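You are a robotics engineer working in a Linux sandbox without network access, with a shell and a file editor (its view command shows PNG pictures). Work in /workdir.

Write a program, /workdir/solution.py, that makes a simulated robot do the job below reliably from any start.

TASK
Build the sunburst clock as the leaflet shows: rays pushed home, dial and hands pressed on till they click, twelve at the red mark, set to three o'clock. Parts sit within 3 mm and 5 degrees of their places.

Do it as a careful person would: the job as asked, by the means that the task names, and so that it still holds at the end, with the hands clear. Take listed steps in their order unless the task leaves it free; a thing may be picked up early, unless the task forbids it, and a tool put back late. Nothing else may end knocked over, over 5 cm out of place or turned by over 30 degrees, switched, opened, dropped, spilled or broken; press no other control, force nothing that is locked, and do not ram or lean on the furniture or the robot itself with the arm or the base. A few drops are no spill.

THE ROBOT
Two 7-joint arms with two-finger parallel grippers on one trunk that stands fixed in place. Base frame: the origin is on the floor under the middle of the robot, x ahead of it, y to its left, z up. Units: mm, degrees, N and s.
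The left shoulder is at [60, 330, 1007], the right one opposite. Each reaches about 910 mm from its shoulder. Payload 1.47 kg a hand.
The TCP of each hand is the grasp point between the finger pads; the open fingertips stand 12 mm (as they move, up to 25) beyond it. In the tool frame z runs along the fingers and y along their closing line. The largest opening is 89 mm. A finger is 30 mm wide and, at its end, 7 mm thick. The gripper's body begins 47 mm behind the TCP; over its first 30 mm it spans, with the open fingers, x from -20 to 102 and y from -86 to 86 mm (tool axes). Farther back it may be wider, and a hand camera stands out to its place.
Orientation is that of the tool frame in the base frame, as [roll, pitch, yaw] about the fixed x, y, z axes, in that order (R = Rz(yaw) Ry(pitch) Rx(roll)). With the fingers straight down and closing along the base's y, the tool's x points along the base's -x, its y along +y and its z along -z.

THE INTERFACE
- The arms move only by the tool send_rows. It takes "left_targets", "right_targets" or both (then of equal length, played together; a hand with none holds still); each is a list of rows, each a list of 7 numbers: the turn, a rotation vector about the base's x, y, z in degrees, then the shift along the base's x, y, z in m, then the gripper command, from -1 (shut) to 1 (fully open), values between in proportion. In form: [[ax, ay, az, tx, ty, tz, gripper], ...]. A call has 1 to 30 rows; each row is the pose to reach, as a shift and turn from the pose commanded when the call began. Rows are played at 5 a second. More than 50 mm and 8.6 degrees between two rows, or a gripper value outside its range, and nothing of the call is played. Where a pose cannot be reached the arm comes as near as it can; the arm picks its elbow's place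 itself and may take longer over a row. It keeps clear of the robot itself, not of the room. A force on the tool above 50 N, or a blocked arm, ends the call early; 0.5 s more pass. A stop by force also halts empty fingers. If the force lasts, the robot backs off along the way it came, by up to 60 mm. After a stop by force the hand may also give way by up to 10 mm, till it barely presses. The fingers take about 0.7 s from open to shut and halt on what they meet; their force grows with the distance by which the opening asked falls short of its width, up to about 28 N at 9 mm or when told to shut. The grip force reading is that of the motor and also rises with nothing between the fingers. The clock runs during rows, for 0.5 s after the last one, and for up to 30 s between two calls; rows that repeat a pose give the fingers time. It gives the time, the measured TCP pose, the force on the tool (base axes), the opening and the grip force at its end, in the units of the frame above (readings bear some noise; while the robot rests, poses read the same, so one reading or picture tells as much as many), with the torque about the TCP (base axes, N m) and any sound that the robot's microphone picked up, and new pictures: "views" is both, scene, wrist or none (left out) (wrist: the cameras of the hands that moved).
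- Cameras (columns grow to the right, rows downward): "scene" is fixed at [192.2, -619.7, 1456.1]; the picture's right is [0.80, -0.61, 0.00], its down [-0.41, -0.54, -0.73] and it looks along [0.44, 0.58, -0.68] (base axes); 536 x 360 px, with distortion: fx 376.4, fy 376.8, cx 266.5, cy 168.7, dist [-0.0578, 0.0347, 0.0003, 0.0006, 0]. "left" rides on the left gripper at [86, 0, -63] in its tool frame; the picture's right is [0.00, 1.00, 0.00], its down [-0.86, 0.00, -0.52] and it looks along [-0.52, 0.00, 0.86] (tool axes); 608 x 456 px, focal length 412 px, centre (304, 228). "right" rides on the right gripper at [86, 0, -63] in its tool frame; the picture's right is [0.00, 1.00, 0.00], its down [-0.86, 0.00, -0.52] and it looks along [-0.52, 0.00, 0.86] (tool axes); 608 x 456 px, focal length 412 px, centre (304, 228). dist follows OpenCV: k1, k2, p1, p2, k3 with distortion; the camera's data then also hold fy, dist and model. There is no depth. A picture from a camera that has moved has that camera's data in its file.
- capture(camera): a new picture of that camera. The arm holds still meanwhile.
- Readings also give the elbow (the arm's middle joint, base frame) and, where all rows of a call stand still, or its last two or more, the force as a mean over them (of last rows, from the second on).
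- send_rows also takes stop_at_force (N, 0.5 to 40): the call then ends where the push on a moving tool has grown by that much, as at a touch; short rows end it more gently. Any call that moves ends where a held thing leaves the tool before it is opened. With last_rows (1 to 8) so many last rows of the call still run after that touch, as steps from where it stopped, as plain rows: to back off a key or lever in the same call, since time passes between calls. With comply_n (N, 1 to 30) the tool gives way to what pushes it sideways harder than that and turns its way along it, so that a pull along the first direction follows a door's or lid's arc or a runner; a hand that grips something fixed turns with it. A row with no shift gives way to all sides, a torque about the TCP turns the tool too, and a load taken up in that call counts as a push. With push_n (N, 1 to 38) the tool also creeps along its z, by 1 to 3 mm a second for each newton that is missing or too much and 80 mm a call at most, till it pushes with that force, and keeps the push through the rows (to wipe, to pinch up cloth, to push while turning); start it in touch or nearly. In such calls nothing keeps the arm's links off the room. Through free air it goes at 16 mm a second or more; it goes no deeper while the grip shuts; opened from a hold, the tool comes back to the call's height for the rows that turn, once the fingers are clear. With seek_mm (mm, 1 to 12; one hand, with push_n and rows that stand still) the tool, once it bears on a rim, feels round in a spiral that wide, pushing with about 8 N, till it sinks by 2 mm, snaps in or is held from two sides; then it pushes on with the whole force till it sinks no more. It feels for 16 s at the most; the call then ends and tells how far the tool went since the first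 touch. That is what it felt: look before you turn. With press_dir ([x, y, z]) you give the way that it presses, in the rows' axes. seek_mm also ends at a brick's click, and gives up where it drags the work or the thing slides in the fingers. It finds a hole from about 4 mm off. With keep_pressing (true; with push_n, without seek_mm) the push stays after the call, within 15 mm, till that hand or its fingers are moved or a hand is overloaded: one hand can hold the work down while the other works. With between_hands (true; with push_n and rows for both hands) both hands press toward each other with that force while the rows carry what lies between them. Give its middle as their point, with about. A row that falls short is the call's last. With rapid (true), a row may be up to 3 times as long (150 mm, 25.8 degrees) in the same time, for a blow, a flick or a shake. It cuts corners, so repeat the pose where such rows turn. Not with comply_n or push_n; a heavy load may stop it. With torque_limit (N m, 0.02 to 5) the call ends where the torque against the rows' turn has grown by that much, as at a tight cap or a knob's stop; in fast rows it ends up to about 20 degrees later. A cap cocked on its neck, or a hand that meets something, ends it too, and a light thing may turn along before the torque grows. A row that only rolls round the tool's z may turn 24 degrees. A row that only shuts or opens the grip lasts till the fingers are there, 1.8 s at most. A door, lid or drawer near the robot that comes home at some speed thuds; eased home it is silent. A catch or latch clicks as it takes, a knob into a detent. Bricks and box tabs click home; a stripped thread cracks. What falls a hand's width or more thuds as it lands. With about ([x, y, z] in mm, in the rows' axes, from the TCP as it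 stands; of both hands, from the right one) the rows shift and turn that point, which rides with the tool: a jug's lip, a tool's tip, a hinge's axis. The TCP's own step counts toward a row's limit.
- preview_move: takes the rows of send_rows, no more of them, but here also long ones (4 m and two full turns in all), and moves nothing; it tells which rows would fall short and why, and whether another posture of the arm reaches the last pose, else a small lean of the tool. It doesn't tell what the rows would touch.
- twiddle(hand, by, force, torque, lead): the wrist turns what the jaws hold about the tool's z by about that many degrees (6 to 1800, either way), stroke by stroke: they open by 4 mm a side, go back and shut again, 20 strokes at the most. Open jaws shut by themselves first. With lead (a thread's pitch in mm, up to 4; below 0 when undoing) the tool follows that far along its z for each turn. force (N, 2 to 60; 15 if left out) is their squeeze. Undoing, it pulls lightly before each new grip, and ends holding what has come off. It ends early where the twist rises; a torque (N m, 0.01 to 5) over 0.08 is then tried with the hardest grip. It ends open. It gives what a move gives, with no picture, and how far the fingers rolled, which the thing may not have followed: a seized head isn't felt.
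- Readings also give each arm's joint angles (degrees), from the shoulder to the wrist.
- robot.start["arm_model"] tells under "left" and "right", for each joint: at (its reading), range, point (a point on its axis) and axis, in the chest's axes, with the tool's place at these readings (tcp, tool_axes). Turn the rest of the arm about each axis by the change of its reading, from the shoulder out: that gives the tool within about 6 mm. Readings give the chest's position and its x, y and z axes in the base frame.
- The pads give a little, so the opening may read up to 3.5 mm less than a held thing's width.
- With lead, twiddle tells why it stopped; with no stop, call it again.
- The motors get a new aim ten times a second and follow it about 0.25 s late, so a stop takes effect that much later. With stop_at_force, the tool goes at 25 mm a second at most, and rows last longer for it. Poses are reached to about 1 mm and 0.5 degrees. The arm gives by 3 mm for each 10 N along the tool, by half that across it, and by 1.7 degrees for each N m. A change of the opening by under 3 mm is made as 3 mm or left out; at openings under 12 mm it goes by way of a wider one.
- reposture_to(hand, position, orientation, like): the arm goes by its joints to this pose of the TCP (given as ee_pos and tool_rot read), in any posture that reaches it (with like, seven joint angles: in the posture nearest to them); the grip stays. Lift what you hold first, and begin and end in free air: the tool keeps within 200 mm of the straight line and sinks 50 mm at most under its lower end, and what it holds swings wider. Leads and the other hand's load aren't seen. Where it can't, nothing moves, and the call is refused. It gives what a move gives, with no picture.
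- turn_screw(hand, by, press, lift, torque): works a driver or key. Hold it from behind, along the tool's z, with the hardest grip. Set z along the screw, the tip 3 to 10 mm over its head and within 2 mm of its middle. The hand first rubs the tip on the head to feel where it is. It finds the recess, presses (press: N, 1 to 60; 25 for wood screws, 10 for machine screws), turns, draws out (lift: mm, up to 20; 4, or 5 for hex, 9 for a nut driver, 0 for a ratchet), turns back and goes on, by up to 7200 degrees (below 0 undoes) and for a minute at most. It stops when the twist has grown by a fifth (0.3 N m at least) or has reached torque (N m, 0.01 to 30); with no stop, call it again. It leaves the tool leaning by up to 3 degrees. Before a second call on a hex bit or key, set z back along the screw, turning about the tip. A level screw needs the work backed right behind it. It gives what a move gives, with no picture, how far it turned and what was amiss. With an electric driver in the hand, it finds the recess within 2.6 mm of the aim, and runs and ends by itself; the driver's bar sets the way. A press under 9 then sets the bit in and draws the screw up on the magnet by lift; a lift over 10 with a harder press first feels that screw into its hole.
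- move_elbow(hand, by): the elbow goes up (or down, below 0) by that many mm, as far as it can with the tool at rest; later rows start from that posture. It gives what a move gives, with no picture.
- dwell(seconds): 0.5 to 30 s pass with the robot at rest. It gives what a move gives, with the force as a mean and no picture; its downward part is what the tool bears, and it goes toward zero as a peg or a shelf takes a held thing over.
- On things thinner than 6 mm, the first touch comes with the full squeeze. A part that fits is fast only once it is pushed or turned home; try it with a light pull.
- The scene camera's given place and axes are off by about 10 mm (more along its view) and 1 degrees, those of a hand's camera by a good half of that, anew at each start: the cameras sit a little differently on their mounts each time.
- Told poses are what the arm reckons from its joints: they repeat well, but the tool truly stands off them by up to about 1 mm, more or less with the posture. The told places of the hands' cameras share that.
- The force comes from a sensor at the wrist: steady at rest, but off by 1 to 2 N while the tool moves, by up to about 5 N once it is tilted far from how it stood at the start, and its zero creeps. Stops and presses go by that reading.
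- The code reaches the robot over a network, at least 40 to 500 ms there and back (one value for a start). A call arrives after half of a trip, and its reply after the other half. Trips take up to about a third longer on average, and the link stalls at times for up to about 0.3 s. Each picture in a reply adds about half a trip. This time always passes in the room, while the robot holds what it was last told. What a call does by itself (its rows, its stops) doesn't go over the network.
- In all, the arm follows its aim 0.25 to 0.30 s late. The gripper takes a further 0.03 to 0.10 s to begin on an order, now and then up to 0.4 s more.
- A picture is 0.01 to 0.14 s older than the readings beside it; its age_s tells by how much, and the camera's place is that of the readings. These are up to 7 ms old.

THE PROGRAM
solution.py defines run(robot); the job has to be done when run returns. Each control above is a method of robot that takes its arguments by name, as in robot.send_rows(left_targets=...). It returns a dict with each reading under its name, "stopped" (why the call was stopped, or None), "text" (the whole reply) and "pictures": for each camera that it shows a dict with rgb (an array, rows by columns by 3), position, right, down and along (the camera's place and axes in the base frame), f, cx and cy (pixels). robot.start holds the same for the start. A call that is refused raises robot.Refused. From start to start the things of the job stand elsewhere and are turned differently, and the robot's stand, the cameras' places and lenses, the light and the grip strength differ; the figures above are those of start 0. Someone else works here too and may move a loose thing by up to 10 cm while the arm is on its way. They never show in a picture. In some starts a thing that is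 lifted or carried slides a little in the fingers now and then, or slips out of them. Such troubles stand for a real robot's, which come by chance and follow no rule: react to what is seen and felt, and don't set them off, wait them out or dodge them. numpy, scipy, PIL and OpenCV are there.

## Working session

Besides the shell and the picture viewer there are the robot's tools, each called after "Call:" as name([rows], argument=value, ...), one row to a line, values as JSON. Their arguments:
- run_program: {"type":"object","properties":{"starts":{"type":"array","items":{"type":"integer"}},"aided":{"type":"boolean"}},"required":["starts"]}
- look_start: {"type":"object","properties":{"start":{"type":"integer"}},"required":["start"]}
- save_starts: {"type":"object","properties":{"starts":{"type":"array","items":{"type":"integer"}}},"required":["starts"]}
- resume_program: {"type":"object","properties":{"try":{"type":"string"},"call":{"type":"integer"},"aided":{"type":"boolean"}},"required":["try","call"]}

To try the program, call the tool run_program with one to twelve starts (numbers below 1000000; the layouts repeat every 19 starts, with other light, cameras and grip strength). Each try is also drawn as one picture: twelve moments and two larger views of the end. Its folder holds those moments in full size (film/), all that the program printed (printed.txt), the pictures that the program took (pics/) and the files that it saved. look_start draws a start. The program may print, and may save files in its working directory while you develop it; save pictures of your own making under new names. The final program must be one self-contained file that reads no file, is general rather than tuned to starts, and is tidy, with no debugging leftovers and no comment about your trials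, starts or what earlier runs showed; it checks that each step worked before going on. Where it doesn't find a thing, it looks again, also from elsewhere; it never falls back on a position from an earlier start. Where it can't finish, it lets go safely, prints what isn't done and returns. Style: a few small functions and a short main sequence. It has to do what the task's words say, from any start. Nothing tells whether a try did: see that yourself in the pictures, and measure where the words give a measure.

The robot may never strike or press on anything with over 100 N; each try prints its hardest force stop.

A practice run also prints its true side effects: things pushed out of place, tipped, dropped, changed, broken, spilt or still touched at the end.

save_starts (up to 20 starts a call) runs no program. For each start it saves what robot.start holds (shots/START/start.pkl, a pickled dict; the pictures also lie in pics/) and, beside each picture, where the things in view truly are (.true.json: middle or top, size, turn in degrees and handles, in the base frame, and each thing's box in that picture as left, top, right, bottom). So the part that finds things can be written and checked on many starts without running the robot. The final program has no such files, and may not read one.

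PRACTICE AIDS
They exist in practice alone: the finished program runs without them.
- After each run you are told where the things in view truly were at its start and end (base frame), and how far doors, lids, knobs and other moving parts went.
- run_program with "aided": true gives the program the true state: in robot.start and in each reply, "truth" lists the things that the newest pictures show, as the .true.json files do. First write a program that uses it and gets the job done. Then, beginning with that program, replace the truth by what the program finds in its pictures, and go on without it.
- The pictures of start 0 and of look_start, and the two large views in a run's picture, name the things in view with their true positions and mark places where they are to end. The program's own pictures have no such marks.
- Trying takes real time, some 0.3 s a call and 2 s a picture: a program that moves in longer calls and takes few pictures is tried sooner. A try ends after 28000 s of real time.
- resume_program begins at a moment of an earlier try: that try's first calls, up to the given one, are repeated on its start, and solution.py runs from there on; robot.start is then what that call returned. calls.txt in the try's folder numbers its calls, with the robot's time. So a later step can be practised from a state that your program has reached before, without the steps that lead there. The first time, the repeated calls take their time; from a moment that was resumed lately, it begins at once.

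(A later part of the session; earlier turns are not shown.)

```bash
cd /workdir/s; ls -la; wc -l [a-z]_*.py; cat hooks.py tape.py rp.py; cat ../solution.py
```

```text
total 140
drwxr-xr-x 3 agent agent  4096 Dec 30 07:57 .
drwxr-xr-x 8 agent agent  4096 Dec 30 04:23 ..
drwxr-xr-x 2 agent agent  4096 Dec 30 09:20 __pycache__
-rw-r--r-- 1 agent agent  8664 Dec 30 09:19 a_base.py
-rw-r--r-- 1 agent agent  5123 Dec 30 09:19 b_shapes.py
-rw-r--r-- 1 agent agent 11685 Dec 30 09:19 c_vision.py
-rw-r--r-- 1 agent agent  7924 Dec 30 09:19 d_survey.py
-rw-r--r-- 1 agent agent  1970 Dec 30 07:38 dev.py
-rw-r--r-- 1 agent agent  5750 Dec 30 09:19 e_handling.py
-rw-r--r-- 1 agent agent  5472 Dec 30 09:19 f_rays.py
-rw-r--r-- 1 agent agent  6066 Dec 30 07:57 g_face.py
-rw-r--r-- 1 agent agent  3136 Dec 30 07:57 hooks.py
-rw-r--r-- 1 agent agent  1970 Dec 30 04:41 mounts.pkl
-rw-r--r-- 1 agent agent  1459 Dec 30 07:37 o1.txt
-rw-r--r-- 1 agent agent  1861 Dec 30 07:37 o2.txt
-rw-r--r-- 1 agent agent  2565 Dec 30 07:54 rp.py
-rw-r--r-- 1 agent agent  1070 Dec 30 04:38 t1.py
-rw-r--r-- 1 agent agent  1349 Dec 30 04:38 t2.py
-rw-r--r-- 1 agent agent  3238 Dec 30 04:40 t3.py
-rw-r--r-- 1 agent agent  1171 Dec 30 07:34 t4.py
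-rw-r--r-- 1 agent agent  1586 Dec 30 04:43 t5.py
-rw-r--r-- 1 agent agent   542 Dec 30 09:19 t6.py
-rw-r--r-- 1 agent agent   930 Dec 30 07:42 t7.py
-rw-r--r-- 1 agent agent  4107 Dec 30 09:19 tape.py
-rw-r--r-- 1 agent agent  1603 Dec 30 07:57 z_main.py
  249 a_base.py
   93 b_shapes.py
  224 c_vision.py
  159 d_survey.py
  120 e_handling.py
  119 f_rays.py
  143 g_face.py
   42 z_main.py
 1149 total
np.set_printoptions(precision=1,suppress=True,linewidth=200)
SEEN=[]
def tpose(t):
    n=t['name']; c=np.array(t['centre']); y=t['yaw']
    if n=='clock drum': return DRUM,Pose(at_height(c,754),spin(y+90))
    if n=='clock dial': return DIAL,Pose(c-[0,0,3],spin(y+90))
    if n=='walnut ray': return WALNUT,Pose(c-8*along(y),spin(y))
    if n=='brass rod': return ROD,Pose(c+6*along(y),spin(y))
    if n=='short hour hand': return HOUR,Pose(c-15.7*along(y)-[0,0,4],spin(y))
    if n=='long minute hand': return MINUTE,Pose(c-24.5*along(y+90)-[0,0,5],spin(y+90))
    return None,None
def vs(kind,p):
    ts=[q for k,q in map(tpose,T.truth or []) if k is kind]
    if not ts: return ''
    t=min(ts,key=lambda t:apart(t.place,p.place)); return f'err {t.local(p.place)} {wrap(p.heading-t.heading):.1f}'
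def show(x):
    if isinstance(x,Pose): return f'<{x.place} h{x.heading:.1f} t{tilt_of(x.axes[:,2]*np.sign(x.axes[2,2]))[:2]} s{x.score:.2f}>'
    if isinstance(x,(Kind,Arm)): return x.name
    if isinstance(x,float): return f'{x:.1f}'
    if isinstance(x,dict): return ' '.join(f'{show(k)}:{show(v)}' for k,v in x.items())
    if isinstance(x,(tuple,list)): return ' '.join(show(v) for v in x)
    if isinstance(x,(View,Job)) or callable(x) or isinstance(x,np.ndarray) and x.size>9: return ''
    return str(x)
def log(name,after=None,args=True):
    f=globals().get(name)
    if not f: return
    def g(*a,**k):
        if not after: print(T.n,name,show(a) if args else '')
        r=f(*a,**k)
        if after: print(' ',T.n,name,after(r,*a))
        return r
    globals()[name]=g
_loc=locate
def locate(views,kind,guess,doubt,tries=3):
    p=_loc(views,kind,guess,doubt,tries)
    if tries>1 or sys._getframe(1).f_code.co_name=='inspect':
        if not T.out: SEEN.append((T.n,views,kind,p,guess))
        if tries>1: print('   ',T.n,'see',kind.name,show(p),'moved',guess.local(p.place),vs(kind,p))
    return p
import sys
for n in ('fit_ray','turn_clock','fetch_ray','hold_both','start_tenon','push_home','fit_dial','fit_hand','press','put_on','set_right','press_top'): log(n)
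log('calibrate',lambda r,j,a:f'{a.name} table {r:.1f} mount {np.round(a.mount,2).tolist()}')
log('choose_spot',lambda r,j,*a:f'{j.spot} {show(j.lanes)}')
log('inspect',lambda r,*a:show(r))
log('find',lambda r,j,a,k,*b:f'{k.name} {show(r)} {vs(k,r[1])}')
log('close_on',lambda r,a,k,t:f'{a.name} {k.name} gap {a.gap} off {a.tcp-t.place} tilt {tilt_of(-t.axes[:,2])[:2]} j7 {a.read("joint angles")[6]}')
_sf=Arm.steady_force
def sf(s):
    f=_sf(s); print('   ',T.n,'force',f,'tcp',s.tcp,'| other',s.partner.read('wrist_force'),s.partner.tcp); return f
Arm.steady_force=sf
_play=Arm.play
def play(s,steps,**o):
    r=_play(s,steps,**o)
    if s.partner.name+'_targets' in o or 'push_n' in o: print('   ',T.n,'push',s.read('wrist_force'),s.tcp,'| other',s.partner.read('wrist_force'),s.partner.tcp)
    return r
Arm.play=play
_pl2=Arm.play
def play2(s,steps,**o):
    r=_pl2(s,steps,**o)
    if sys._getframe(1).f_code.co_name=='press' or 'stop_at_force' in o and not r: print('   ',T.n,'pr',s.read('wrist_force'),s.tcp,s.gap)
    return r
Arm.play=play2
"""dev only: record / replay wrapper with logging"""
import pickle,glob,time,sys,os,re,traceback,functools
import numpy as np, cv2
class Stop(BaseException): pass
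def pack(r):
    r=dict(r); r['pictures']={k:{**p,'rgb':cv2.imencode('.png',np.asarray(p['rgb'],np.uint8),[cv2.IMWRITE_PNG_COMPRESSION,1])[1]} for k,p in (r.get('pictures') or {}).items()}; return r
def unpack(r):
    r=dict(r); r['pictures']={k:{**p,'rgb':cv2.imdecode(p['rgb'],1)} for k,p in r['pictures'].items()}; return r
def read(f):
    out=[]
    with open(f,'rb') as h:
        while 1:
            try: out.append(pickle.load(h))
            except Exception: return out
class Tape:
    def __init__(s,robot,past=None,upto=0,last=10**9):
        s.robot=robot; s.past=read(past)[:upto+1] if past else []; s.n=0; s.last=last; s.truth=None
        s.Refused=robot.Refused if robot else type('Refused',(Exception,),{})
        s.out=open('tape.pkl','wb') if robot else None
        s.start=unpack(s.past[0][2]) if s.past else robot.start
        if s.out: pickle.dump(s.past[0] if s.past else ('start',{},pack(s.start)),s.out)
    def call(s,name,**k):
        s.n+=1
        if s.n>s.last: raise Stop()
        if s.n<len(s.past):
            e=s.past[s.n]; r=unpack(e[2])
            if e[0]!=name or set(e[1])!=set(k): print('TAPE MISMATCH',s.n,name,list(k),list(e[1])); raise Stop()
        elif not s.robot: raise Stop()
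        else: r=getattr(s.robot,name)(**k); e=(name,k,pack(r))
        if s.out: pickle.dump(e,s.out); s.out.flush()
        if r.get('truth') and r.get('pictures'): s.truth=r['truth']
        ex=[e[:170] for e in r['text'].split('chest axes')[-1].split('\n')[1:] if e.strip() and not re.match(r'(picture|left camera|right camera|truth)',e)]
        if r['stopped'] or r.get('heard') or 'short' in r['text']: print('   ',s.n,'!',r['stopped'],r.get('heard'),ex)
        s.reply=r
        return r
    def __getattr__(s,name): return functools.partial(s.call,name)
def program(tape,snap=None,extra=None):
    src=open(snap).read() if snap else ''.join(open(f).read() for f in sorted(glob.glob('/workdir/s/[a-z]_*.py')))
    if tape.out: open('all.txt','w').write(src)
    G={'__name__':'prog'}; import types; m=types.ModuleType('prog'); sys.modules['prog']=m; G=m.__dict__
    exec(compile(src,'all.py','exec'),G); G['T']=tape
    exec(open('/workdir/s/hooks.py').read(),G)
    if extra: exec(extra,G)
    return G
def go(robot,past=None,upto=0,last=10**9,extra=None,snap=None):
    real=sys.stdout
    if robot: sys.stdout=open('log.txt','w',buffering=1)
    t=Tape(robot,past,upto,last); G=program(t,snap,extra); t0=time.process_time()
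    try: G['run'](t)
    except Stop: print('stopped at',t.n)
    except Exception: print(traceback.format_exc())
    print('calls',t.n,'cpu',round(time.process_time()-t0))
    if robot:
        sys.stdout=real; print(*[l[:110] for l in open('log.txt').read().split('\n') if re.match('Trying|Not done|The clock|Trace|calls|\\w*Error',l)][-8:],sep='\n')
    return G

def from_state(run,skip,placed='',clicked=''):
    """code that restores the job from an earlier log and skips the first steps"""
    return f'''
import re,glob
_txt=open(glob.glob('/workdir/runs/{run}*/log.txt')[-1]).read(); _skip=[{skip}]; _persist=persist
def persist(job,step,rounds):
    if _skip[0]=={skip}:
        for m in re.findall(r'calibrate (\\w+) table (\\S+) mount (.*)',_txt): getattr(job,m[0]).mount=np.array(eval(m[2])); print('calibrate',m[0],'table',m[1],'mount',m[2])
        job.table=np.mean([float(t) for t in re.findall(r'calibrate \\w+ table (\\S+)',_txt)])
        m=re.findall(r'choose_spot \\[(.*)\\] walnut ray:(\\S+) brass rod:(\\S+)',_txt)[-1]; print('choose_spot [%s] walnut ray:%s brass rod:%s'%m)
        job.spot=np.array(m[0].split(),float); job.lanes={{WALNUT:int(m[1]),ROD:int(m[2])}}
        d=[p for k,p in map(tpose,T.start.get('truth') or []) if k is DRUM]
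        job.clock=Pose(at_height(job.spot,754),d[0].axes if d else np.eye(3)); job.placed={{*[{placed}]}}; job.clicked={{*[{clicked}]}}
    _skip[0]-=1
    return _skip[0]>=0 or _persist(job,step,rounds)
'''
"""replay a run offline: from rp import *; G=replay('019',last)"""
import tape,glob,io,contextlib,sys,numpy as np,cv2
def path(run): return glob.glob(f'/workdir/runs/{run}*')[-1] if run[0]=='0' or run[0]=='1' and '_' in run else None
def replay(run,last=10**9,old=True,quiet=True,extra=None):
    d=sorted(glob.glob(f'/workdir/runs/{run}*'))[-1]
    with contextlib.redirect_stdout(io.StringIO() if quiet else sys.stdout):
        return tape.go(None,d+'/tape.pkl',10**9,last,extra,d+'/all.txt' if old else None)
class Run:
    """random access to a run's views with the present code"""
    def __init__(s,run):
        import re,types
        s.d=sorted(glob.glob(f'/workdir/runs/{run}*'))[-1]; s.t=tape.read(s.d+'/tape.pkl')
        s.T=types.SimpleNamespace(out=None,n=0,truth=None); s.G=tape.program(s.T)
        txt=open(s.d+('/log.txt' if glob.glob(s.d+'/log.txt') else '/printed.txt')).read()
        s.mount={m[0]:np.array(eval(m[2])) for m in re.findall(r'calibrate (\w+) table (\S+) mount (.*)',txt)}
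    def job(s,n):
        import types
        r=tape.unpack(s.t[n][2]); job=s.G['Job'](types.SimpleNamespace(start=r)); s.T.truth=r.get('truth'); s.T.n=n
        for a in (job.left,job.right): a.mount=s.mount.get(a.name,np.zeros(6))
        return job,r
    def view(s,n):
        job,r=s.job(n); h=list(r['pictures'])[0]; a=getattr(job,h); return s.G['View'](r['pictures'][h],a,(a,a.partner))
    def pics(s,a=0,b=10**9): return [i for i,e in enumerate(s.t) if e[2]['pictures'] and a<=i<=b and i]
def draw(v,items=(),sc=1,crop=None,gamma=.7):
    im=(v.rgb/255)**gamma*255
    im=cv2.resize(im.clip(0,255)[:,:,::-1].astype(np.uint8),None,fx=sc,fy=sc,interpolation=cv2.INTER_CUBIC); U=[]
    for kind,pose in items:
        uv=(v.trace(v.outline(kind,pose),pose)[0]+.5)*sc-.5; U.append(uv)
        for q in uv: cv2.circle(im,tuple(int(round(a*16)) for a in q),12,(255,255,0),-1,cv2.LINE_AA,4)
    if crop:
        c=(np.vstack(U).min(0)+np.vstack(U).max(0))/2; im=cv2.getRectSubPix(im,crop,tuple(map(float,c)))
    return im
def sheet(ims,cols,out='/workdir/w/a.png'):
    ims=list(ims)
    while len(ims)%cols: ims.append(np.zeros_like(ims[0]))
    cv2.imwrite(out,np.vstack([np.hstack(ims[i:i+cols]) for i in range(0,len(ims),cols)]))
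if __name__=='__main__':
    R=Run(sys.argv[1]); ns=[int(a) for a in sys.argv[2:]]
    if len(ns)==2 and ns[1]<0: ns=R.pics(ns[0],-ns[1])
    ims=[]
    for n in ns:
        im=draw(R.view(n),sc=1 if len(ns)<=3 else .75); cv2.putText(im,str(n),(5,22),0,.7,(0,0,255),2); ims.append(im)
    sheet(ims,min(len(ims),4))
import sys
sys.path.insert(0,'/workdir/s')
import tape
def run(robot):
    tape.go(robot,extra=tape.from_state('020_start1',2))
```

```bash
cd /workdir/s; cat a_base.py b_shapes.py
```

```text
"""Builds the sunburst clock: walnut rays, brass rods, dial, hour hand, minute hand.

Lengths are in mm, angles in degrees, forces in N, places in the base frame.
"""
from contextlib import suppress
from dataclasses import dataclass, field
from itertools import chain, product

import cv2
import numpy as np
from scipy import fft, ndimage
from scipy.optimize import least_squares
from scipy.spatial.transform import Rotation


class Setback(Exception):
    """A step did not work; it may be tried again."""


# ---------------------------------------------------------------- geometry

UP = np.array([0.0, 0.0, 1.0])
FLIP = np.diag([1.0, -1.0, -1.0])


def turn(vector):
    return Rotation.from_rotvec(vector, degrees=True).as_matrix()


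def turn_vector(axes):
    return Rotation.from_matrix(axes).as_rotvec(degrees=True)


def spin(angle):
    return turn(angle * UP)


def along(heading):
    return spin(heading)[:, 0]


def heading_of(vector):
    return np.degrees(np.arctan2(vector[1], vector[0]))


def wrap(angle, period=360):
    return (angle + period / 2) % period - period / 2


def unit(vectors):
    return vectors / np.maximum(np.linalg.norm(vectors, axis=-1, keepdims=True), 1e-9)


def apart(a, b):
    """Distance seen from above."""
    return np.linalg.norm(np.asarray(a)[..., :2] - np.asarray(b)[..., :2], axis=-1)


def at_height(point, z):
    return np.array([point[0], point[1], z])


def tilt_of(normal):
    """Rotation vector that takes the vertical to this direction."""
    return unit(np.cross(UP, normal)) * np.degrees(np.arccos(np.clip(normal[2], -1, 1)))


def tool_axes(camera_side, lean=0.0, toward=0.0):
    """Fingers down and leaning toward a heading, with the camera on the given side."""
    return turn(-lean * along(toward + 90)) @ spin(camera_side) @ FLIP


def heading_and_tilt(axes):
    tilt = tilt_of(axes[:, 2])
    return heading_of(turn(-tilt) @ axes[:, 0]), tilt


class Pose:
    def __init__(self, place, axes):
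        self.place, self.axes = np.array(place, float), axes
        self.score = 0.0

    @property
    def heading(self):
        return heading_of(self.axes[:, 0])

    def __call__(self, points):
        return self.place + np.asarray(points, float) @ self.axes.T

    def __matmul__(self, other):
        return Pose(self(other.place), self.axes @ other.axes)

    def inverse(self):
        return Pose(-self.place @ self.axes, self.axes.T)

    def local(self, points):
        return (points - self.place) @ self.axes

    def nudged(self, change):
        """Shifted by change[:3] and turned by change[3:], in its own axes."""
        return Pose(self(change[:3]), self.axes @ turn(change[3:]))

    def shifted(self, shift):
        return Pose(self.place + shift, self.axes)


# ---------------------------------------------------------------- the robot

CAMERA_PLACE = np.array([86.0, 0.0, -63.0])
CAMERA_AXES = Rotation.from_matrix([[0, 1, 0], [-0.8566, 0, -0.5161], [-0.5161, 0, 0.8566]]).as_matrix()
CAMERA_SLANT = 31.0
WIDE_OPEN = 88.8
STILL = (np.zeros(3), np.zeros(3))


def fingertip(gap):
    """How far the fingertips stand beyond the TCP."""
    return np.interp(gap, [0, 24, 50, 70, 89], [24.6, 25.5, 23.0, 19.0, 12.6])


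class Arm:
    """One arm with its gripper and camera. Both arms share the dict of readings."""

    def __init__(self, robot, name, readings):
        self.robot, self.name, self.readings = robot, name, readings
        self.side = 1 if name == "left" else -1
        self.shoulder = np.array([60.0, 330.0 * self.side, 1007.0])
        self.partner = None
        self.opening = WIDE_OPEN
        self.heard = ""
        self.mount = np.zeros(6)
        self.wound = self.outward(self.tcp) + self.side * self.read("joint angles")[6]
        self.track_heading()

    def read(self, key):
        return np.array(self.readings[f"{self.name}_{key}"], float)

    @property
    def tcp(self):
        return self.read("ee_pos")

    @property
    def pose(self):
        return Pose(self.tcp, Rotation.from_euler("xyz", self.read("tool_rot"), degrees=True).as_matrix())

    @property
    def gap(self):
        return float(self.read("finger_gap"))

    def outward(self, point):
        return heading_of(point - self.shoulder)

    def reaches(self, point, fingers):
        """Can the fingers get down to this point on the table, pointing that way?"""
        lean = np.degrees(np.arcsin(fingers @ along(self.outward(point))))
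        return apart(point, self.shoulder) <= np.interp(lean, [-45, 0, 20, 30, 40, 50], [470, 715, 795, 825, 850, 868])

    def track_heading(self):
        """Keeps the camera's side as an angle that counts whole turns."""
        self.wound += wrap(heading_and_tilt(self.pose.axes @ FLIP)[0] - self.wound)

    def rows(self, steps):
        grip = self.opening / WIDE_OPEN * 2 - 1
        return {f"{self.name}_targets": [[*map(float, rotation), *map(float, shift / 1000), grip]
                                         for rotation, shift in steps]}

    def play(self, steps, **options):
        """Plays (turn, shift) steps. True if they ran to their end."""
        reply = self.robot.send_rows(**self.rows(steps), **options)
        self.readings.update(reply)
        self.heard += str(reply.get("heard") or "")
        self.track_heading()
        return not reply["stopped"]

    def move(self, goal):
        """Goes straight to a pose, turning the wrist the way round that its joint allows. True if it got there."""
        heading, tilt = heading_and_tilt(goal.axes @ FLIP)
        heading = self.wound + wrap(heading - self.wound)
        twist = heading - self.outward(goal.place)
        if abs(twist) > 195 and abs(heading - self.wound) > 15:
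            heading -= 360 * np.sign(twist)
        for _ in range(3):
            start = self.pose
            shift, swing, leaning = goal.place - start.place, heading - self.wound, tilt_of(-start.axes[:, 2])
            count = int(max(np.linalg.norm(shift) / 35, (abs(swing) + np.linalg.norm(tilt - leaning)) / 8.4)) + 1
            parts = np.arange(1, count + 1)[:20] / count
            ways = [turn(leaning + (tilt - leaning) * t) @ tool_axes(self.wound + swing * t) for t in parts]
            if not self.play([(turn_vector(way @ start.axes.T), shift * t) for way, t in zip(ways, parts)]):
                return False
            missed = np.linalg.norm(start.place + shift * parts[-1] - self.tcp)
            if count <= 20 or missed > 10:
                return missed < 5 and abs(heading - self.wound) < 4
        return False

    def go(self, goal):
        if not self.move(goal):
            raise Setback(f"the {self.name} hand did not get where it was sent")

    def ease(self, goal, **options):
        """A short move that ends slowly. True if it ran to its end."""
        shift, rotation = goal.place - self.tcp, turn_vector(goal.axes @ self.pose.axes.T)
        count = min(int(max(np.linalg.norm(shift), np.linalg.norm(rotation)) / 3) + 2, 28)
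        parts = [*(1 - np.linspace(1, 0, count + 1)[1:] ** 2), 1]
        return self.play([(rotation * t, shift * t) for t in parts], **options)

    def settle(self, goal):
        """A short move that is corrected until the readings match."""
        for _ in range(3):
            if not self.ease(goal):
                raise Setback(f"the {self.name} hand was stopped")
            if np.linalg.norm(goal.place - self.tcp) < 0.45:
                return

    def feel(self, goal):
        """A short move that ends at a touch. Gives the way that was left."""
        self.ease(goal, stop_at_force=4)
        return np.linalg.norm(goal.place - self.tcp)

    def jaws(self, opening):
        self.opening = opening
        self.play([STILL])

    def grip(self, kind):
        self.jaws(0)
        if not -3.5 < self.gap - kind.width < 4:
            raise Setback(f"the fingers missed the {kind.name}")

    def steady_force(self):
        self.play([STILL] * 2)
        return self.read("wrist_force")

    def view(self):
        self.play([STILL], views="wrist")
        return View(self.readings["pictures"][self.name], self, (self, self.partner))

    def look_at(self, point, distance, axes):
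        self.move(Pose(point - axes @ (CAMERA_AXES[2] * distance + CAMERA_PLACE), axes))
        return self.view()

    def look_down(self, point, height):
        self.opening = WIDE_OPEN
        return self.look_at(point, height, tool_axes(0, CAMERA_SLANT, 0))

    def rise(self, z):
        if self.tcp[2] < z - 3:
            self.go(Pose(at_height(self.tcp, z), self.pose.axes))

    def park(self):
        self.move(Pose([520, 420 * self.side, 960], tool_axes(self.wound)))

# ---------------------------------------------------------------- the parts

EDGE, TICK, ANY_COLOUR = 0, 1, 2    # an edge of the part's colour, a thin dark line, an edge of any colour


def turned(profile, axis):
    """Surface points of a convex body of revolution, from (position, radius) pairs."""
    angles = np.arange(32) * np.pi / 16
    points = np.array([(s, r * np.cos(a), r * np.sin(a)) for s, r in profile for a in angles])
    return np.roll(points, axis, 1)


def slab(sections, bevel=0.0, z=0.0):
    """Corners of a convex bar, from (x, half width, half thickness) sections."""
    return np.array([(x, a * (w - i), z + b * (t - j)) for x, w, t in sections
                     for a in (1, -1) for b in (1, -1) for i, j in ((0, bevel), (bevel, 0))], float)


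def strokes(starts, ends, count, z=0.0, sort=EDGE):
    """Rows of (point, direction, sort of line) along straight lines."""
    return np.array([(*(a + (b - a) * t), z, *unit(b - a), 0, sort)
                     for a, b in zip(np.array(starts, float), np.array(ends, float))
                     for t in np.linspace(0.12, 0.88, count)])


def polygon(corners, count, z=0.0):
    return strokes(corners, np.roll(corners, -1, 0), count, z)


def face(sections, count, z):
    """The rim of a flat top, from (x, half width) sections."""
    return polygon([*sections, *[(x, -w) for x, w in sections[::-1]]], count, z)


def ring(radius, z, count):
    return np.array([(*(radius * along(a) + z * UP), *along(a + 90), 0) for a in np.arange(count) * 360 / count])


def ticks(headings, inner, outer, count):
    ways = np.array([along(a)[:2] for a in headings])
    return strokes(ways * inner, ways * outer, count, sort=TICK)


@dataclass(eq=False)
class Kind:
    """A sort of part. Its origin is on the line where it is gripped, its x axis points to its tip or red mark."""
    name: str
    looks: list             # (colour that sets it off from its ground, its rough height over the table there)
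    doubt: tuple            # of a first guess at its shift and turn
    plain: float            # the score from which it counts as seen
    count: int = 4          # guesses to follow up in one picture
    pieces: tuple = ()      # convex bodies, seen by their outline
    lines: np.ndarray = field(default_factory=lambda: np.zeros((0, 7)))
    red: float = 0          # radius of its red mark
    width: float = 0        # where it is gripped
    opening: float = 0      # of the jaws that go round it
    grip: float = 0         # height of the gripped point over the origin
    under: float = 0        # how far the fingers may go under the origin
    home: float = 0         # rays: radius of the origin when pushed home; else its height over the drum
    lying: float = 0        # rays: height of the origin when lying on the table
    sag: float = 0          # rays: tilt when lying on the table


RUDDY, YELLOW, NOT_GREEN, DARK = (1, -2, 1), (0, 1, -1), (1, -1, 0), (-0.3, -0.3, -0.3)
DRUM_HEIGHT = 24
BALL = [(41 - 9 * np.cos(a), 9 * np.sin(a)) for a in np.linspace(0, np.pi, 15)]
DOME = [(0, 7.0), (6, 7.0), (7.5, 6.3), (9, 4.4), (10, 1.5)]
DRUM_MARKS = np.vstack([polygon([(28, 28), (-28, 28), (-28, -28), (28, -28)], 14),
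                        polygon([(59, 0), (34, 11), (34, -11)], 7)])
DIAL_MARKS = np.vstack([ticks([30, 60, 120, 150, 210, 240, 300, 330], 42, 59, 6), ticks([90, 180, 270], 52, 59, 3),
                        polygon([(48.5, 0), (59.5, 4), (59.5, -4)], 3)])

DRUM = Kind("drum", [(None, DRUM_HEIGHT)], (4, 4, 4, 0.3, 0.3, 3), 0.75, red=43, width=9.9, opening=36,
            lines=np.vstack([DRUM_MARKS, ring(61.5, -0.5, 48)]))
DIAL = Kind("dial", [(None, 20)], (5, 5, 6, 8, 6, 3), 0.75, red=56, width=21.5, opening=42, grip=6, home=4,
            lines=np.vstack([DIAL_MARKS, ring(61.5, 1.0, 48)]))
WALNUT = Kind("walnut ray", [(RUDDY, 20), (DARK, 7)], (4, 4, 6, 2, 3, 3), 0.62, 10,
              width=24, opening=36, under=13, home=98, lying=4.5,
              lines=np.vstack([face([(-35.7, 6.3), (0, 11.8), (38, 6.8), (75.7, 1.8)], 10, 4.3),
                               strokes([(-59.8, 4.8), (-38, -4.8), (-59.8, -4.8)],
                                       [(-38, 4.8), (-59.8, -4.8), (-59.8, 4.8)], 10, 2.5, ANY_COLOUR)]))
ROD = Kind("brass rod", [(YELLOW, 14)], (4, 4, 6, 2, 4, 3), 0.6, 14,
           width=12.4, opening=22, under=11, home=102, lying=7.0, sag=2.8,
           pieces=[turned(profile, 0) for profile in (
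               [(-64, 1.5), (-62, 3), (-40, 3)], [(-40, 5), (-35.5, 5), (-32.5, 2.5)], [(-32.5, 2.5), (33, 2.5)],
               [(-12.5, 2.5), (-9, 6.2), (9, 6.2), (12.5, 2.5)], BALL)])
HOUR = Kind("hour hand", [(NOT_GREEN, 8), (DARK, 0)], (3, 3, 2, 2, 2, 4), 0.7,
            width=15.6, opening=32, grip=5, home=14.5,
            pieces=[turned([(0, 7.8), (8, 7.8)], 2), slab([(6, 2.3, 0.6), (23.5, 4.5, 0.6), (39, 0.2, 0.6)], z=4)])
MINUTE = Kind("minute hand", [(NOT_GREEN, 8), (DARK, 0)], (3, 3, 2, 2, 2, 4), 0.7,
              width=14, opening=32, grip=5, home=22.5,
              pieces=[turned(DOME, 2), slab([(6, 2, 0.6), (33, 3.2, 0.6), (56, 0.2, 0.6)], z=4)])
```

```bash
cd /workdir/s; cat c_vision.py d_survey.py
```

```text
# ---------------------------------------------------------------- seeing


def hull_of(pixels):
    return cv2.convexHull(pixels.astype(np.float32), returnPoints=False)[:, 0]


def depth_in(corners, pixels):
    """How far pixels lie inside a convex outline."""
    sides = unit(np.roll(corners, -1, 0) - corners)
    normals = np.stack([-sides[:, 1], sides[:, 0]])
    return (pixels @ normals - (corners * normals.T).sum(1)).min(1)


def sample(image, pixels):
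    pixels = pixels.astype(np.float32)
    return cv2.remap(image, pixels[..., 0], pixels[..., 1], cv2.INTER_LINEAR)


class View:
    """A wrist camera's picture and the pose of the tool that took it. Fingers of the listed arms are masked."""

    def __init__(self, picture, arm, masked):
        self.picture = picture
        self.rgb = np.asarray(picture["rgb"], np.float32)
        self.focal = picture["f"]
        self.centre = np.array([picture["cx"], picture["cy"]]) - 0.5
        self.tool = arm.pose
        self.set_mount(arm.mount)
        self.tone = np.log(self.rgb + 16)
        gx, gy = (ndimage.gaussian_filter(self.tone, (1, 1, 0), order) for order in ((0, 1, 0), (1, 0, 0)))
        self.slopes = gx + 1j * gy
        square = ndimage.gaussian_filter((self.slopes ** 2).sum(2), 0.7)
        self.grain = square / (abs(square) + 0.04 ** 2)
        self.clear = np.pad(np.ones(np.array(square.shape) - 4, np.float32), 2)
        for hand, side in product(masked, (1, -1)):
            self.hide(hand.pose([(x, side * (hand.gap / 2 + y), fingertip(hand.gap) - back) for x in (15, -15)
                                 for back, thick in ((0, 7), (20, 14), (60, 24)) for y in (0, thick)]))

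    def set_mount(self, mount):
        self.place = self.tool(CAMERA_PLACE + mount[:3])
        self.axes = turn(mount[3:]) @ CAMERA_AXES @ self.tool.axes.T

    def hide(self, corners):
        """Leaves out what lies behind a convex body."""
        if ((corners - self.place) @ self.axes[2]).min() > 20:
            pixels = self.project(corners)
            outline = np.rint(pixels[hull_of(pixels)]).astype(np.int32)
            cv2.fillConvexPoly(self.clear, outline, 0)
            cv2.polylines(self.clear, [outline], True, 0, 4)
            self.grain *= self.clear

    def project(self, points):
        seen = (points - self.place) @ self.axes.T
        return self.centre + self.focal * seen[..., :2] / np.maximum(seen[..., 2:], 1.0)

    def sight(self, pixel):
        return (pixel - self.centre) / self.focal @ self.axes[:2] + self.axes[2]

    def on_level(self, pixel, z):
        sight = self.sight(pixel)
        return self.place + sight * (z - self.place[2]) / min(sight[2], -0.05)

    def shading(self, tint):
        """Points across each edge to the side that has more of a colour."""
        slope = self.slopes @ np.array(tint, np.float32)
        return slope / np.hypot(abs(slope), 0.025) * self.clear

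    def colour(self, points, tint):
        return np.median(sample(self.tone, self.project(points)[None])[0] @ tint)

    def outline(self, kind, pose):
        """Rows of (point, direction, sort of line) that should show, in the part's axes."""
        hulls = [piece[hull_of(self.project(pose(piece)))] for piece in kind.pieces]
        flat = [self.project(pose(hull)) for hull in hulls]
        step = max(2.0, self.focal * 1.5 / np.linalg.norm(pose.place - self.place))
        rows = [kind.lines]
        for hull, corners in zip(hulls, flat):
            way = np.r_[0, np.cumsum(np.linalg.norm(np.roll(corners, -1, 0) - corners, axis=1))]
            stops = np.linspace(0, way[-1], int(min(way[-1] / step, 200)) + 4)[1:-1]
            i = np.searchsorted(way, stops) - 1
            sides = (np.roll(hull, -1, 0) - hull)[i]
            points = hull[i] + sides * ((stops - way[i]) / (way[i + 1] - way[i]))[:, None]
            pixels, free = self.project(pose(points)), np.ones(len(points), bool)
            for other in flat:
                if other is not corners:
                    free &= depth_in(other, pixels) < -1
            rows.append(np.c_[points, unit(sides), 0 * stops][free])
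        return np.vstack(rows)

    def trace(self, rows, pose):
        """Pixels and inward normals of an outline."""
        pixels = self.project(pose(rows[:, :3]))
        ahead = unit(self.project(pose(rows[:, :3] + 0.1 * rows[:, 3:6])) - pixels)
        return pixels, np.stack([-ahead[:, 1], ahead[:, 0]], 1)

    def edges(self, rows, pose, reach):
        """The outline's points that have an edge within reach, with that edge's pixels and normals."""
        pixels, normals = self.trace(rows, pose)
        across = np.arange(-reach - 3, reach + 3.1, 0.5)
        line = pixels[:, None] + across[:, None] * normals[:, None]
        sideways = normals[:, None, ::-1] * [1, -1]
        profile = sum(sample(self.rgb, line + k * sideways) for k in (-1.5, -0.5, 0.5, 1.5)) / 4
        slope = np.linalg.norm(ndimage.gaussian_filter1d(profile, 1.6, 1, 1), axis=2) * 2
        dip = ndimage.gaussian_filter1d(profile.mean(2), 3.0, 1, 2) * 12
        strength = np.where(rows[:, 6:] == TICK, dip, slope)
        best = np.argmax((strength * (1 - 0.4 * (across / (reach + 1)) ** 2))[:, 6:-6], 1) + 6
        before, peak, after = (strength[np.arange(len(best)), best + k] for k in (-1, 0, 1))
        offset = across[best] + 0.25 * np.clip((before - after) / np.minimum(before - 2 * peak + after, -1e-6), -2, 2)
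        found = pixels + offset[:, None] * normals
        good = (peak > 0.03 * (profile.mean((1, 2)) + 16)) & (sample(self.clear, found[None])[0] > 0.9)
        return rows[good, :3], found[good], normals[good]

    def agreement(self, kind, pose, tint=None):
        """Near 1 where edges (of that colour, if one is given) run along the whole outline, near 0 by chance."""
        rows = self.outline(kind, pose)
        pixels, normals = self.trace(rows[rows[:, 6] == EDGE] if tint else rows, pose)
        flow, power = (self.shading(tint), 1) if tint else (self.grain, 2)
        votes = sample(np.dstack([flow.real, flow.imag]), pixels[None])[0] @ [1, 1j]
        shown = max(sample(self.clear, pixels[None]).sum(), 0.6 * len(pixels))
        return (votes * (normals @ [1, -1j]) ** power).real.sum() / shown

    def red_heading(self, kind, place):
        """Where the red mark lies round a drum or dial."""
        headings = np.arange(0, 360, 2.0)
        points = place + kind.red * np.array([along(a) for a in headings])
        red, green, blue = sample(self.rgb, self.project(points)[None])[0].T
        redness = (red - 2 * green + blue) / (red + green + blue + 40)
        return headings[np.argmax(ndimage.gaussian_filter1d(redness, 1.5, mode="wrap"))]


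def misses(view, seen, pose):
    points, pixels, normals = seen
    return ((view.project(pose(points)) - pixels) * normals).sum(1)


def refine(views, kind, guess, doubt, start):
    """Draws a pose onto the pictures' edges. Doubt: how far its shift and turn may be off."""
    change = np.array(start, float)
    stiffness = 1 / np.square(doubt, dtype=float)
    for reach in (5, 4, 3, 2, 2):
        pose = guess.nudged(change)
        seen = [view.edges(view.outline(kind, pose), pose, reach) for view in views]

        def errors(trial):
            moved = guess.nudged(trial)
            return np.concatenate([misses(view, s, moved) for view, s in zip(views, seen)])

        slopes = np.array([(errors(change + d) - errors(change)) * 100 for d in np.eye(6) / 100]).T
        for _ in range(3):
            error = errors(change)
            weight = 1 / (1 + (error * 4 / reach) ** 2) / reach ** 2
            change -= np.linalg.solve(slopes.T @ (slopes * weight[:, None]) + np.diag(stiffness),
                                      slopes.T @ (weight * error) + stiffness * change)
    pose = guess.nudged(change)
    pose.score = min(view.agreement(kind, pose) for view in views)
    return pose


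def crossing(views, place, pixel):
    """Where the last view's sight line through a pixel passes the first view's through a place, or its level."""
    first, last = views[0], views[-1]
    ways = np.c_[unit(last.sight(pixel)), unit(first.place - place), np.zeros(3)]
    level = last.on_level(pixel, place[2])
    if first is last or abs(ways[:, 0] @ ways[:, 1]) > 0.98:
        return level
    return level + ways[:, 0] * np.linalg.lstsq(ways, place - level, rcond=None)[0][0]


def locate(views, kind, guess, doubt, tries=3):
    """Finds a part near a guess, first by sliding its outline over the last picture."""
    view = views[-1]
    span = 2 * int(max(doubt[:2]) * view.focal / np.linalg.norm(guess.place - view.place)) + 2
    shifts = np.array(list(product(range(-span, span + 1, 2), repeat=2)))
    soft = np.pad(ndimage.gaussian_filter(view.grain, 1.0), 1)
    rows = view.outline(kind, guess)[::1 if kind.red else 2]
    yaws = 3.0 * np.arange(-(2 * doubt[5] // 3), 2 * doubt[5] // 3 + 1)
    options = []
    for pitch, yaw in product((-20, -10, 0, 10, 20) if doubt[4] > 8 else (0,), yaws):
        pixels, normals = view.trace(rows, guess.nudged(np.array([0, 0, 0, 0, pitch, yaw])))
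        at = np.clip(np.rint(pixels + shifts[:, None] + 1).astype(int), 0, np.array(soft.shape[::-1]) - 1)
        votes = (soft[at[..., 1], at[..., 0]] @ (normals @ [1, -1j]) ** 2).real
        place = crossing(views, guess.place, view.project(guess.place) + shifts[np.argmax(votes)])
        options.append((votes.max(), np.r_[(place - guess.place) @ guess.axes, 0, pitch, yaw]))
    options.sort(key=lambda option: -option[0])
    return max((refine(views, kind, guess, doubt, start) for _, start in options[:tries]), key=lambda pose: pose.score)


def candidates(view, kind, tint, z, count):
    """Likely poses of a part anywhere in a picture taken from straight above."""
    flow, power = (view.shading(tint), 1) if tint else (view.grain, 2)
    soft = ndimage.gaussian_filter(flow, 1.0)[::2, ::2]
    size = [fft.next_fast_len(n + 60) for n in soft.shape]
    spectrum = fft.fft2(soft, size)
    middle = view.on_level(view.centre, z)
    rows = view.outline(kind, Pose(middle, np.eye(3)))
    rows = rows[rows[:, 6] == EDGE] if tint else rows
    headings = np.arange(0, 90 if kind.red else 360, 4.0)
    votes = []
    for heading in headings:
        pixels, normals = view.trace(rows, Pose(middle, spin(heading)))
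        at = np.rint((pixels - view.centre) / 2).astype(int)
        stencil = np.zeros(size, np.complex64)
        np.add.at(stencil, (at[:, 1] % size[0], at[:, 0] % size[1]), (normals @ [1, 1j]) ** power / len(rows))
        votes.append(fft.ifft2(spectrum * fft.fft2(stencil).conj()).real[:soft.shape[0], :soft.shape[1]])
    best, which = np.max(votes, 0), np.argmax(votes, 0)
    peaks = np.argwhere((best == ndimage.maximum_filter(best, 7)) & (best > 0.15))
    for peak in sorted(peaks, key=lambda peak: -best[tuple(peak)])[:count]:
        place = view.on_level(2.0 * peak[::-1], z)
        yield Pose(place, spin(view.red_heading(kind, place) if kind.red else headings[which[tuple(peak)]]))


def detect(view, kind, table):
    """The parts of a kind that a picture from straight above shows, best first."""
    found, kept = [], []
    for tint, height in kind.looks:
        for guess in candidates(view, kind, tint, table + height, kind.count):
            found.append(locate([view], kind, guess, kind.doubt, 1))
            found[-1].score = (found[-1].score + view.agreement(kind, found[-1], tint)) / 2
    for pose in sorted(found, key=lambda pose: -pose.score):
        if pose.score > kind.plain and not any((abs(other.local(pose.place)[:2]) < [60, 7]).all() for other in kept):
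            kept.append(pose)
    return kept

# ---------------------------------------------------------------- finding things

SWEEP = 182
GRID = np.stack(np.meshgrid(np.arange(400, 1000, 4.0), np.arange(-800, 600, 4.0), 0.0, indexing="ij"), -1)[:, :, 0]
FINGER_EDGES = Kind("fingers", [], (9, 9, 4, 1, 1, 1), 0.5, lines=np.array([
    (*((a + (b - a) * t) * [1, side, 1]), *(unit(b - a) * [1, side, 1]), 0)
    for side in (1, -1) for t in np.linspace(0.1, 0.9, 10)
    for a, b in np.array([[(-11, 44.58, 10.61), (11, 44.58, 10.61)], [(-14.55, 44.58, -9.4), (-14.55, 44.58, 6.6)],
                          [(15.17, 47.6, 10.34), (15.17, 51.1, 10.34)], [(15.98, 51.42, -3.4), (15.98, 51.42, 8.6)]])]))


class Job:
    """The arms and what is known of the room."""

    def __init__(self, robot):
        readings = dict(robot.start)
        self.left, self.right = Arm(robot, "left", readings), Arm(robot, "right", readings)
        self.left.partner, self.right.partner = self.right, self.left
        self.table = 730.0                              # its height, measured with the cameras' mounts
        self.clock = Pose([650, 0, 754], np.eye(3))     # middle of the drum's top, x toward the red mark
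        self.spot = None                                # where the clock has room to turn
        self.placed = set()                             # parts that are on the spindle
        self.clicked = set()                            # those of them that were heard to click
        self.lanes = {}                                 # headings from which the rays go in

    def nearer_arm(self):
        return self.left if self.clock.place[1] > 0 else self.right


def expect(views, kind, guess, doubt):
    pose = locate(views, kind, guess, doubt)
    if pose.score < 0.5:
        raise Setback(f"the {kind.name} is not where it was")
    return pose


def sightings(job, arm, kind, wanted):
    """Places where a part seems to be, from one outlook after another."""
    for x, y in product((685, 590, 780), (250, 470, 20)):
        view = arm.look_down(np.array([x, y * arm.side, job.table]), 470)
        found = [pose for pose in detect(view, kind, job.table) if wanted(view, pose)]
        found.sort(key=lambda pose: apart(pose.place, job.clock.place) if kind.lying else -pose.score)
        yield from (pose.place for pose in found[:4])


def find(job, arm, kind, hints=(), wanted=lambda view, pose: True, height=250):
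    """Gives a view of a part from straight above, and its pose."""
    for place in chain(hints, sightings(job, arm, kind, wanted)):
        view = arm.look_down(place, height)
        for pose in detect(view, kind, job.table):
            if wanted(view, pose) and apart(pose.place, place) < 0.25 * height:
                return view, pose
    raise Setback(f"no {kind.name} is in sight")


def level(job, pose):
    return Pose(at_height(pose.place, job.table + DRUM_HEIGHT), spin(pose.heading))


def find_clock(job, arm):
    """Finds the drum anew. Gives a view from above in which only the rays count."""
    view, drum = find(job, arm, DRUM, [job.clock.place], height=370)
    job.clock = level(job, expect([view], DRUM, level(job, drum), (2, 2, 0.3, 0.1, 0.1, 1)))
    view.hide(job.clock(ring(62, 0, 32)[:, :3]))
    return view


def see_fingers(arm, views):
    """A view of the open fingers against the brightest of several backgrounds, and their edges in it."""
    view = View({**views[0].picture, "rgb": np.max([v.rgb for v in views], 0)}, arm, ())
    fits = [locate([view], FINGER_EDGES, view.tool.nudged([0, 0, z, 0, 0, 0]), FINGER_EDGES.doubt, 1)
            for z in range(-16, 17, 4)]
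    return view, view.edges(FINGER_EDGES.lines, max(fits, key=lambda fit: fit.score), 2)


def calibrate(job, arm):
    """Works out how the camera sits on the hand, from the drum and the fingertips. Gives the table's height."""
    drum = find(job, arm, DRUM, [job.clock.place], height=400)[1]
    job.clock, outward = drum, arm.outward(drum.place)
    views = [arm.look_at(drum.place + aside * along(outward + 90), distance, tool_axes(outward, 25, outward))
             for distance, aside in ((320, 0), (220, 65), (220, -65), (150, 0))]
    marks = [view.edges(DRUM_MARKS, expect([view], DRUM, drum, (8, 8, 12, 1, 1, 3)), 2) for view in views]
    fingers, tips = see_fingers(arm, views)

    def errors(values):
        for view in (*views, fingers):
            view.set_mount(values[:6])
        pose = drum.nudged([*values[6:9], 0, 0, values[9]])
        return np.concatenate([*(misses(view, seen, pose) / 2 for view, seen in zip(views, marks)),
                               misses(fingers, tips, fingers.tool), values[:3] / 50])

    fit = least_squares(errors, least_squares(errors, np.zeros(10)).x, loss="cauchy", f_scale=0.3)
    if np.percentile(abs(fit.fun), 80) > 0.5 or len(tips[0]) < 40:
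        raise Setback(f"the {arm.name} camera's pictures do not agree")
    arm.mount = fit.x[:6]
    return drum(fit.x[6:9])[2] - DRUM_HEIGHT


def bare_table(view, table):
    """Which cells of the grid show plain wood."""
    red, green, blue = ndimage.gaussian_filter(view.tone, (1.5, 1.5, 0)).transpose(2, 0, 1)
    wood = (green - blue < 0.42) & ((red > 5.55) | (red - green > 0.02) & (green - blue > 0.08) & (green > 4.1))
    return sample(wood * view.clear, view.project(GRID + table * UP)) > 0.5


def room_in(cells):
    return 4.0 * ndimage.distance_transform_edt(cells)


def value_at(cells, point):
    return cells.flat[np.argmin(apart(GRID, point))]


def from_rod(points, rod):
    """Distance of points from a rod's middle line, seen from above."""
    x, y, _ = np.moveaxis(Pose(rod.place, spin(rod.heading)).local(points), -1, 0)
    return np.hypot(x - np.clip(x, -64, 50), y)


def survey(job):
    """Gives the cells of bare table and the rods that lie on it."""
    views = []
    for arm, stations in ((job.right, (-20, -245, -470)), (job.left, (60, 300))):
        arm.partner.park()
        views += [arm.look_down(np.array([685, y, job.table]), 470) for y in stations]
    find_clock(job, job.left)
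    return read_table(job, views)


def read_table(job, views):
    bare = np.any([bare_table(view, job.table) for view in views], 0) | (apart(GRID, job.clock.place) < 80)
    labels = ndimage.label(ndimage.binary_opening(bare, np.ones((3, 3))))[0]
    bare = labels == value_at(labels, job.clock.place)
    holes = ndimage.label(~bare)[0]
    bare |= np.bincount(holes.ravel())[holes] < 15
    rods = [rod for view in views[:3] for rod in detect(view, ROD, job.table)]
    return bare, [rod for rod in rods if value_at(room_in(~bare), rod.place) < 30]


def choose_spot(job, bare, rods):
    """Picks the place to work at, and the headings from which the rays can be laid before the drum."""
    x = GRID[..., 0]
    front = np.median([x[np.argmax(column), 0] for column in bare.T if column.any()])
    free = bare | (x < front + 12)
    near_rod = np.any([np.zeros_like(bare), *(from_rod(GRID, rod) < 22 for rod in rods)], 0)
    cleared = room_in(free | ndimage.binary_closing(free, np.ones((9, 9))) & near_rod)
    merit = np.minimum(cleared, SWEEP + 8) * 10 + 2 * np.minimum(room_in(free), SWEEP + 16)
    merit -= 0.3 * abs(x - 600) + 0.2 * abs(GRID[..., 1])
    for arm, lane in ((job.left, 60), (job.right, -75)):
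        merit -= 20 * np.maximum(apart(GRID + 135 * along(lane), arm.shoulder) - 685, 0)
        merit -= 20 * np.maximum(apart(GRID, arm.shoulder) - (700 if arm is job.left else 750), 0)
    job.spot = GRID.reshape(-1, 3)[np.argmax(merit - 1e6 * (x < front + 80))]
    for arm, kind, reach in ((job.left, WALNUT, 208), (job.right, ROD, 188)):
        def worth(lane):
            room = value_at(cleared, job.spot + reach * along(lane))
            strain = max(apart(job.spot + 135 * along(lane), arm.shoulder) - 695, 0)
            return min(room, 16) - 0.1 * abs(abs(lane) - 75) - strain
        job.lanes[kind] = max(arm.side * np.arange(40, 96, 5), key=worth)
```

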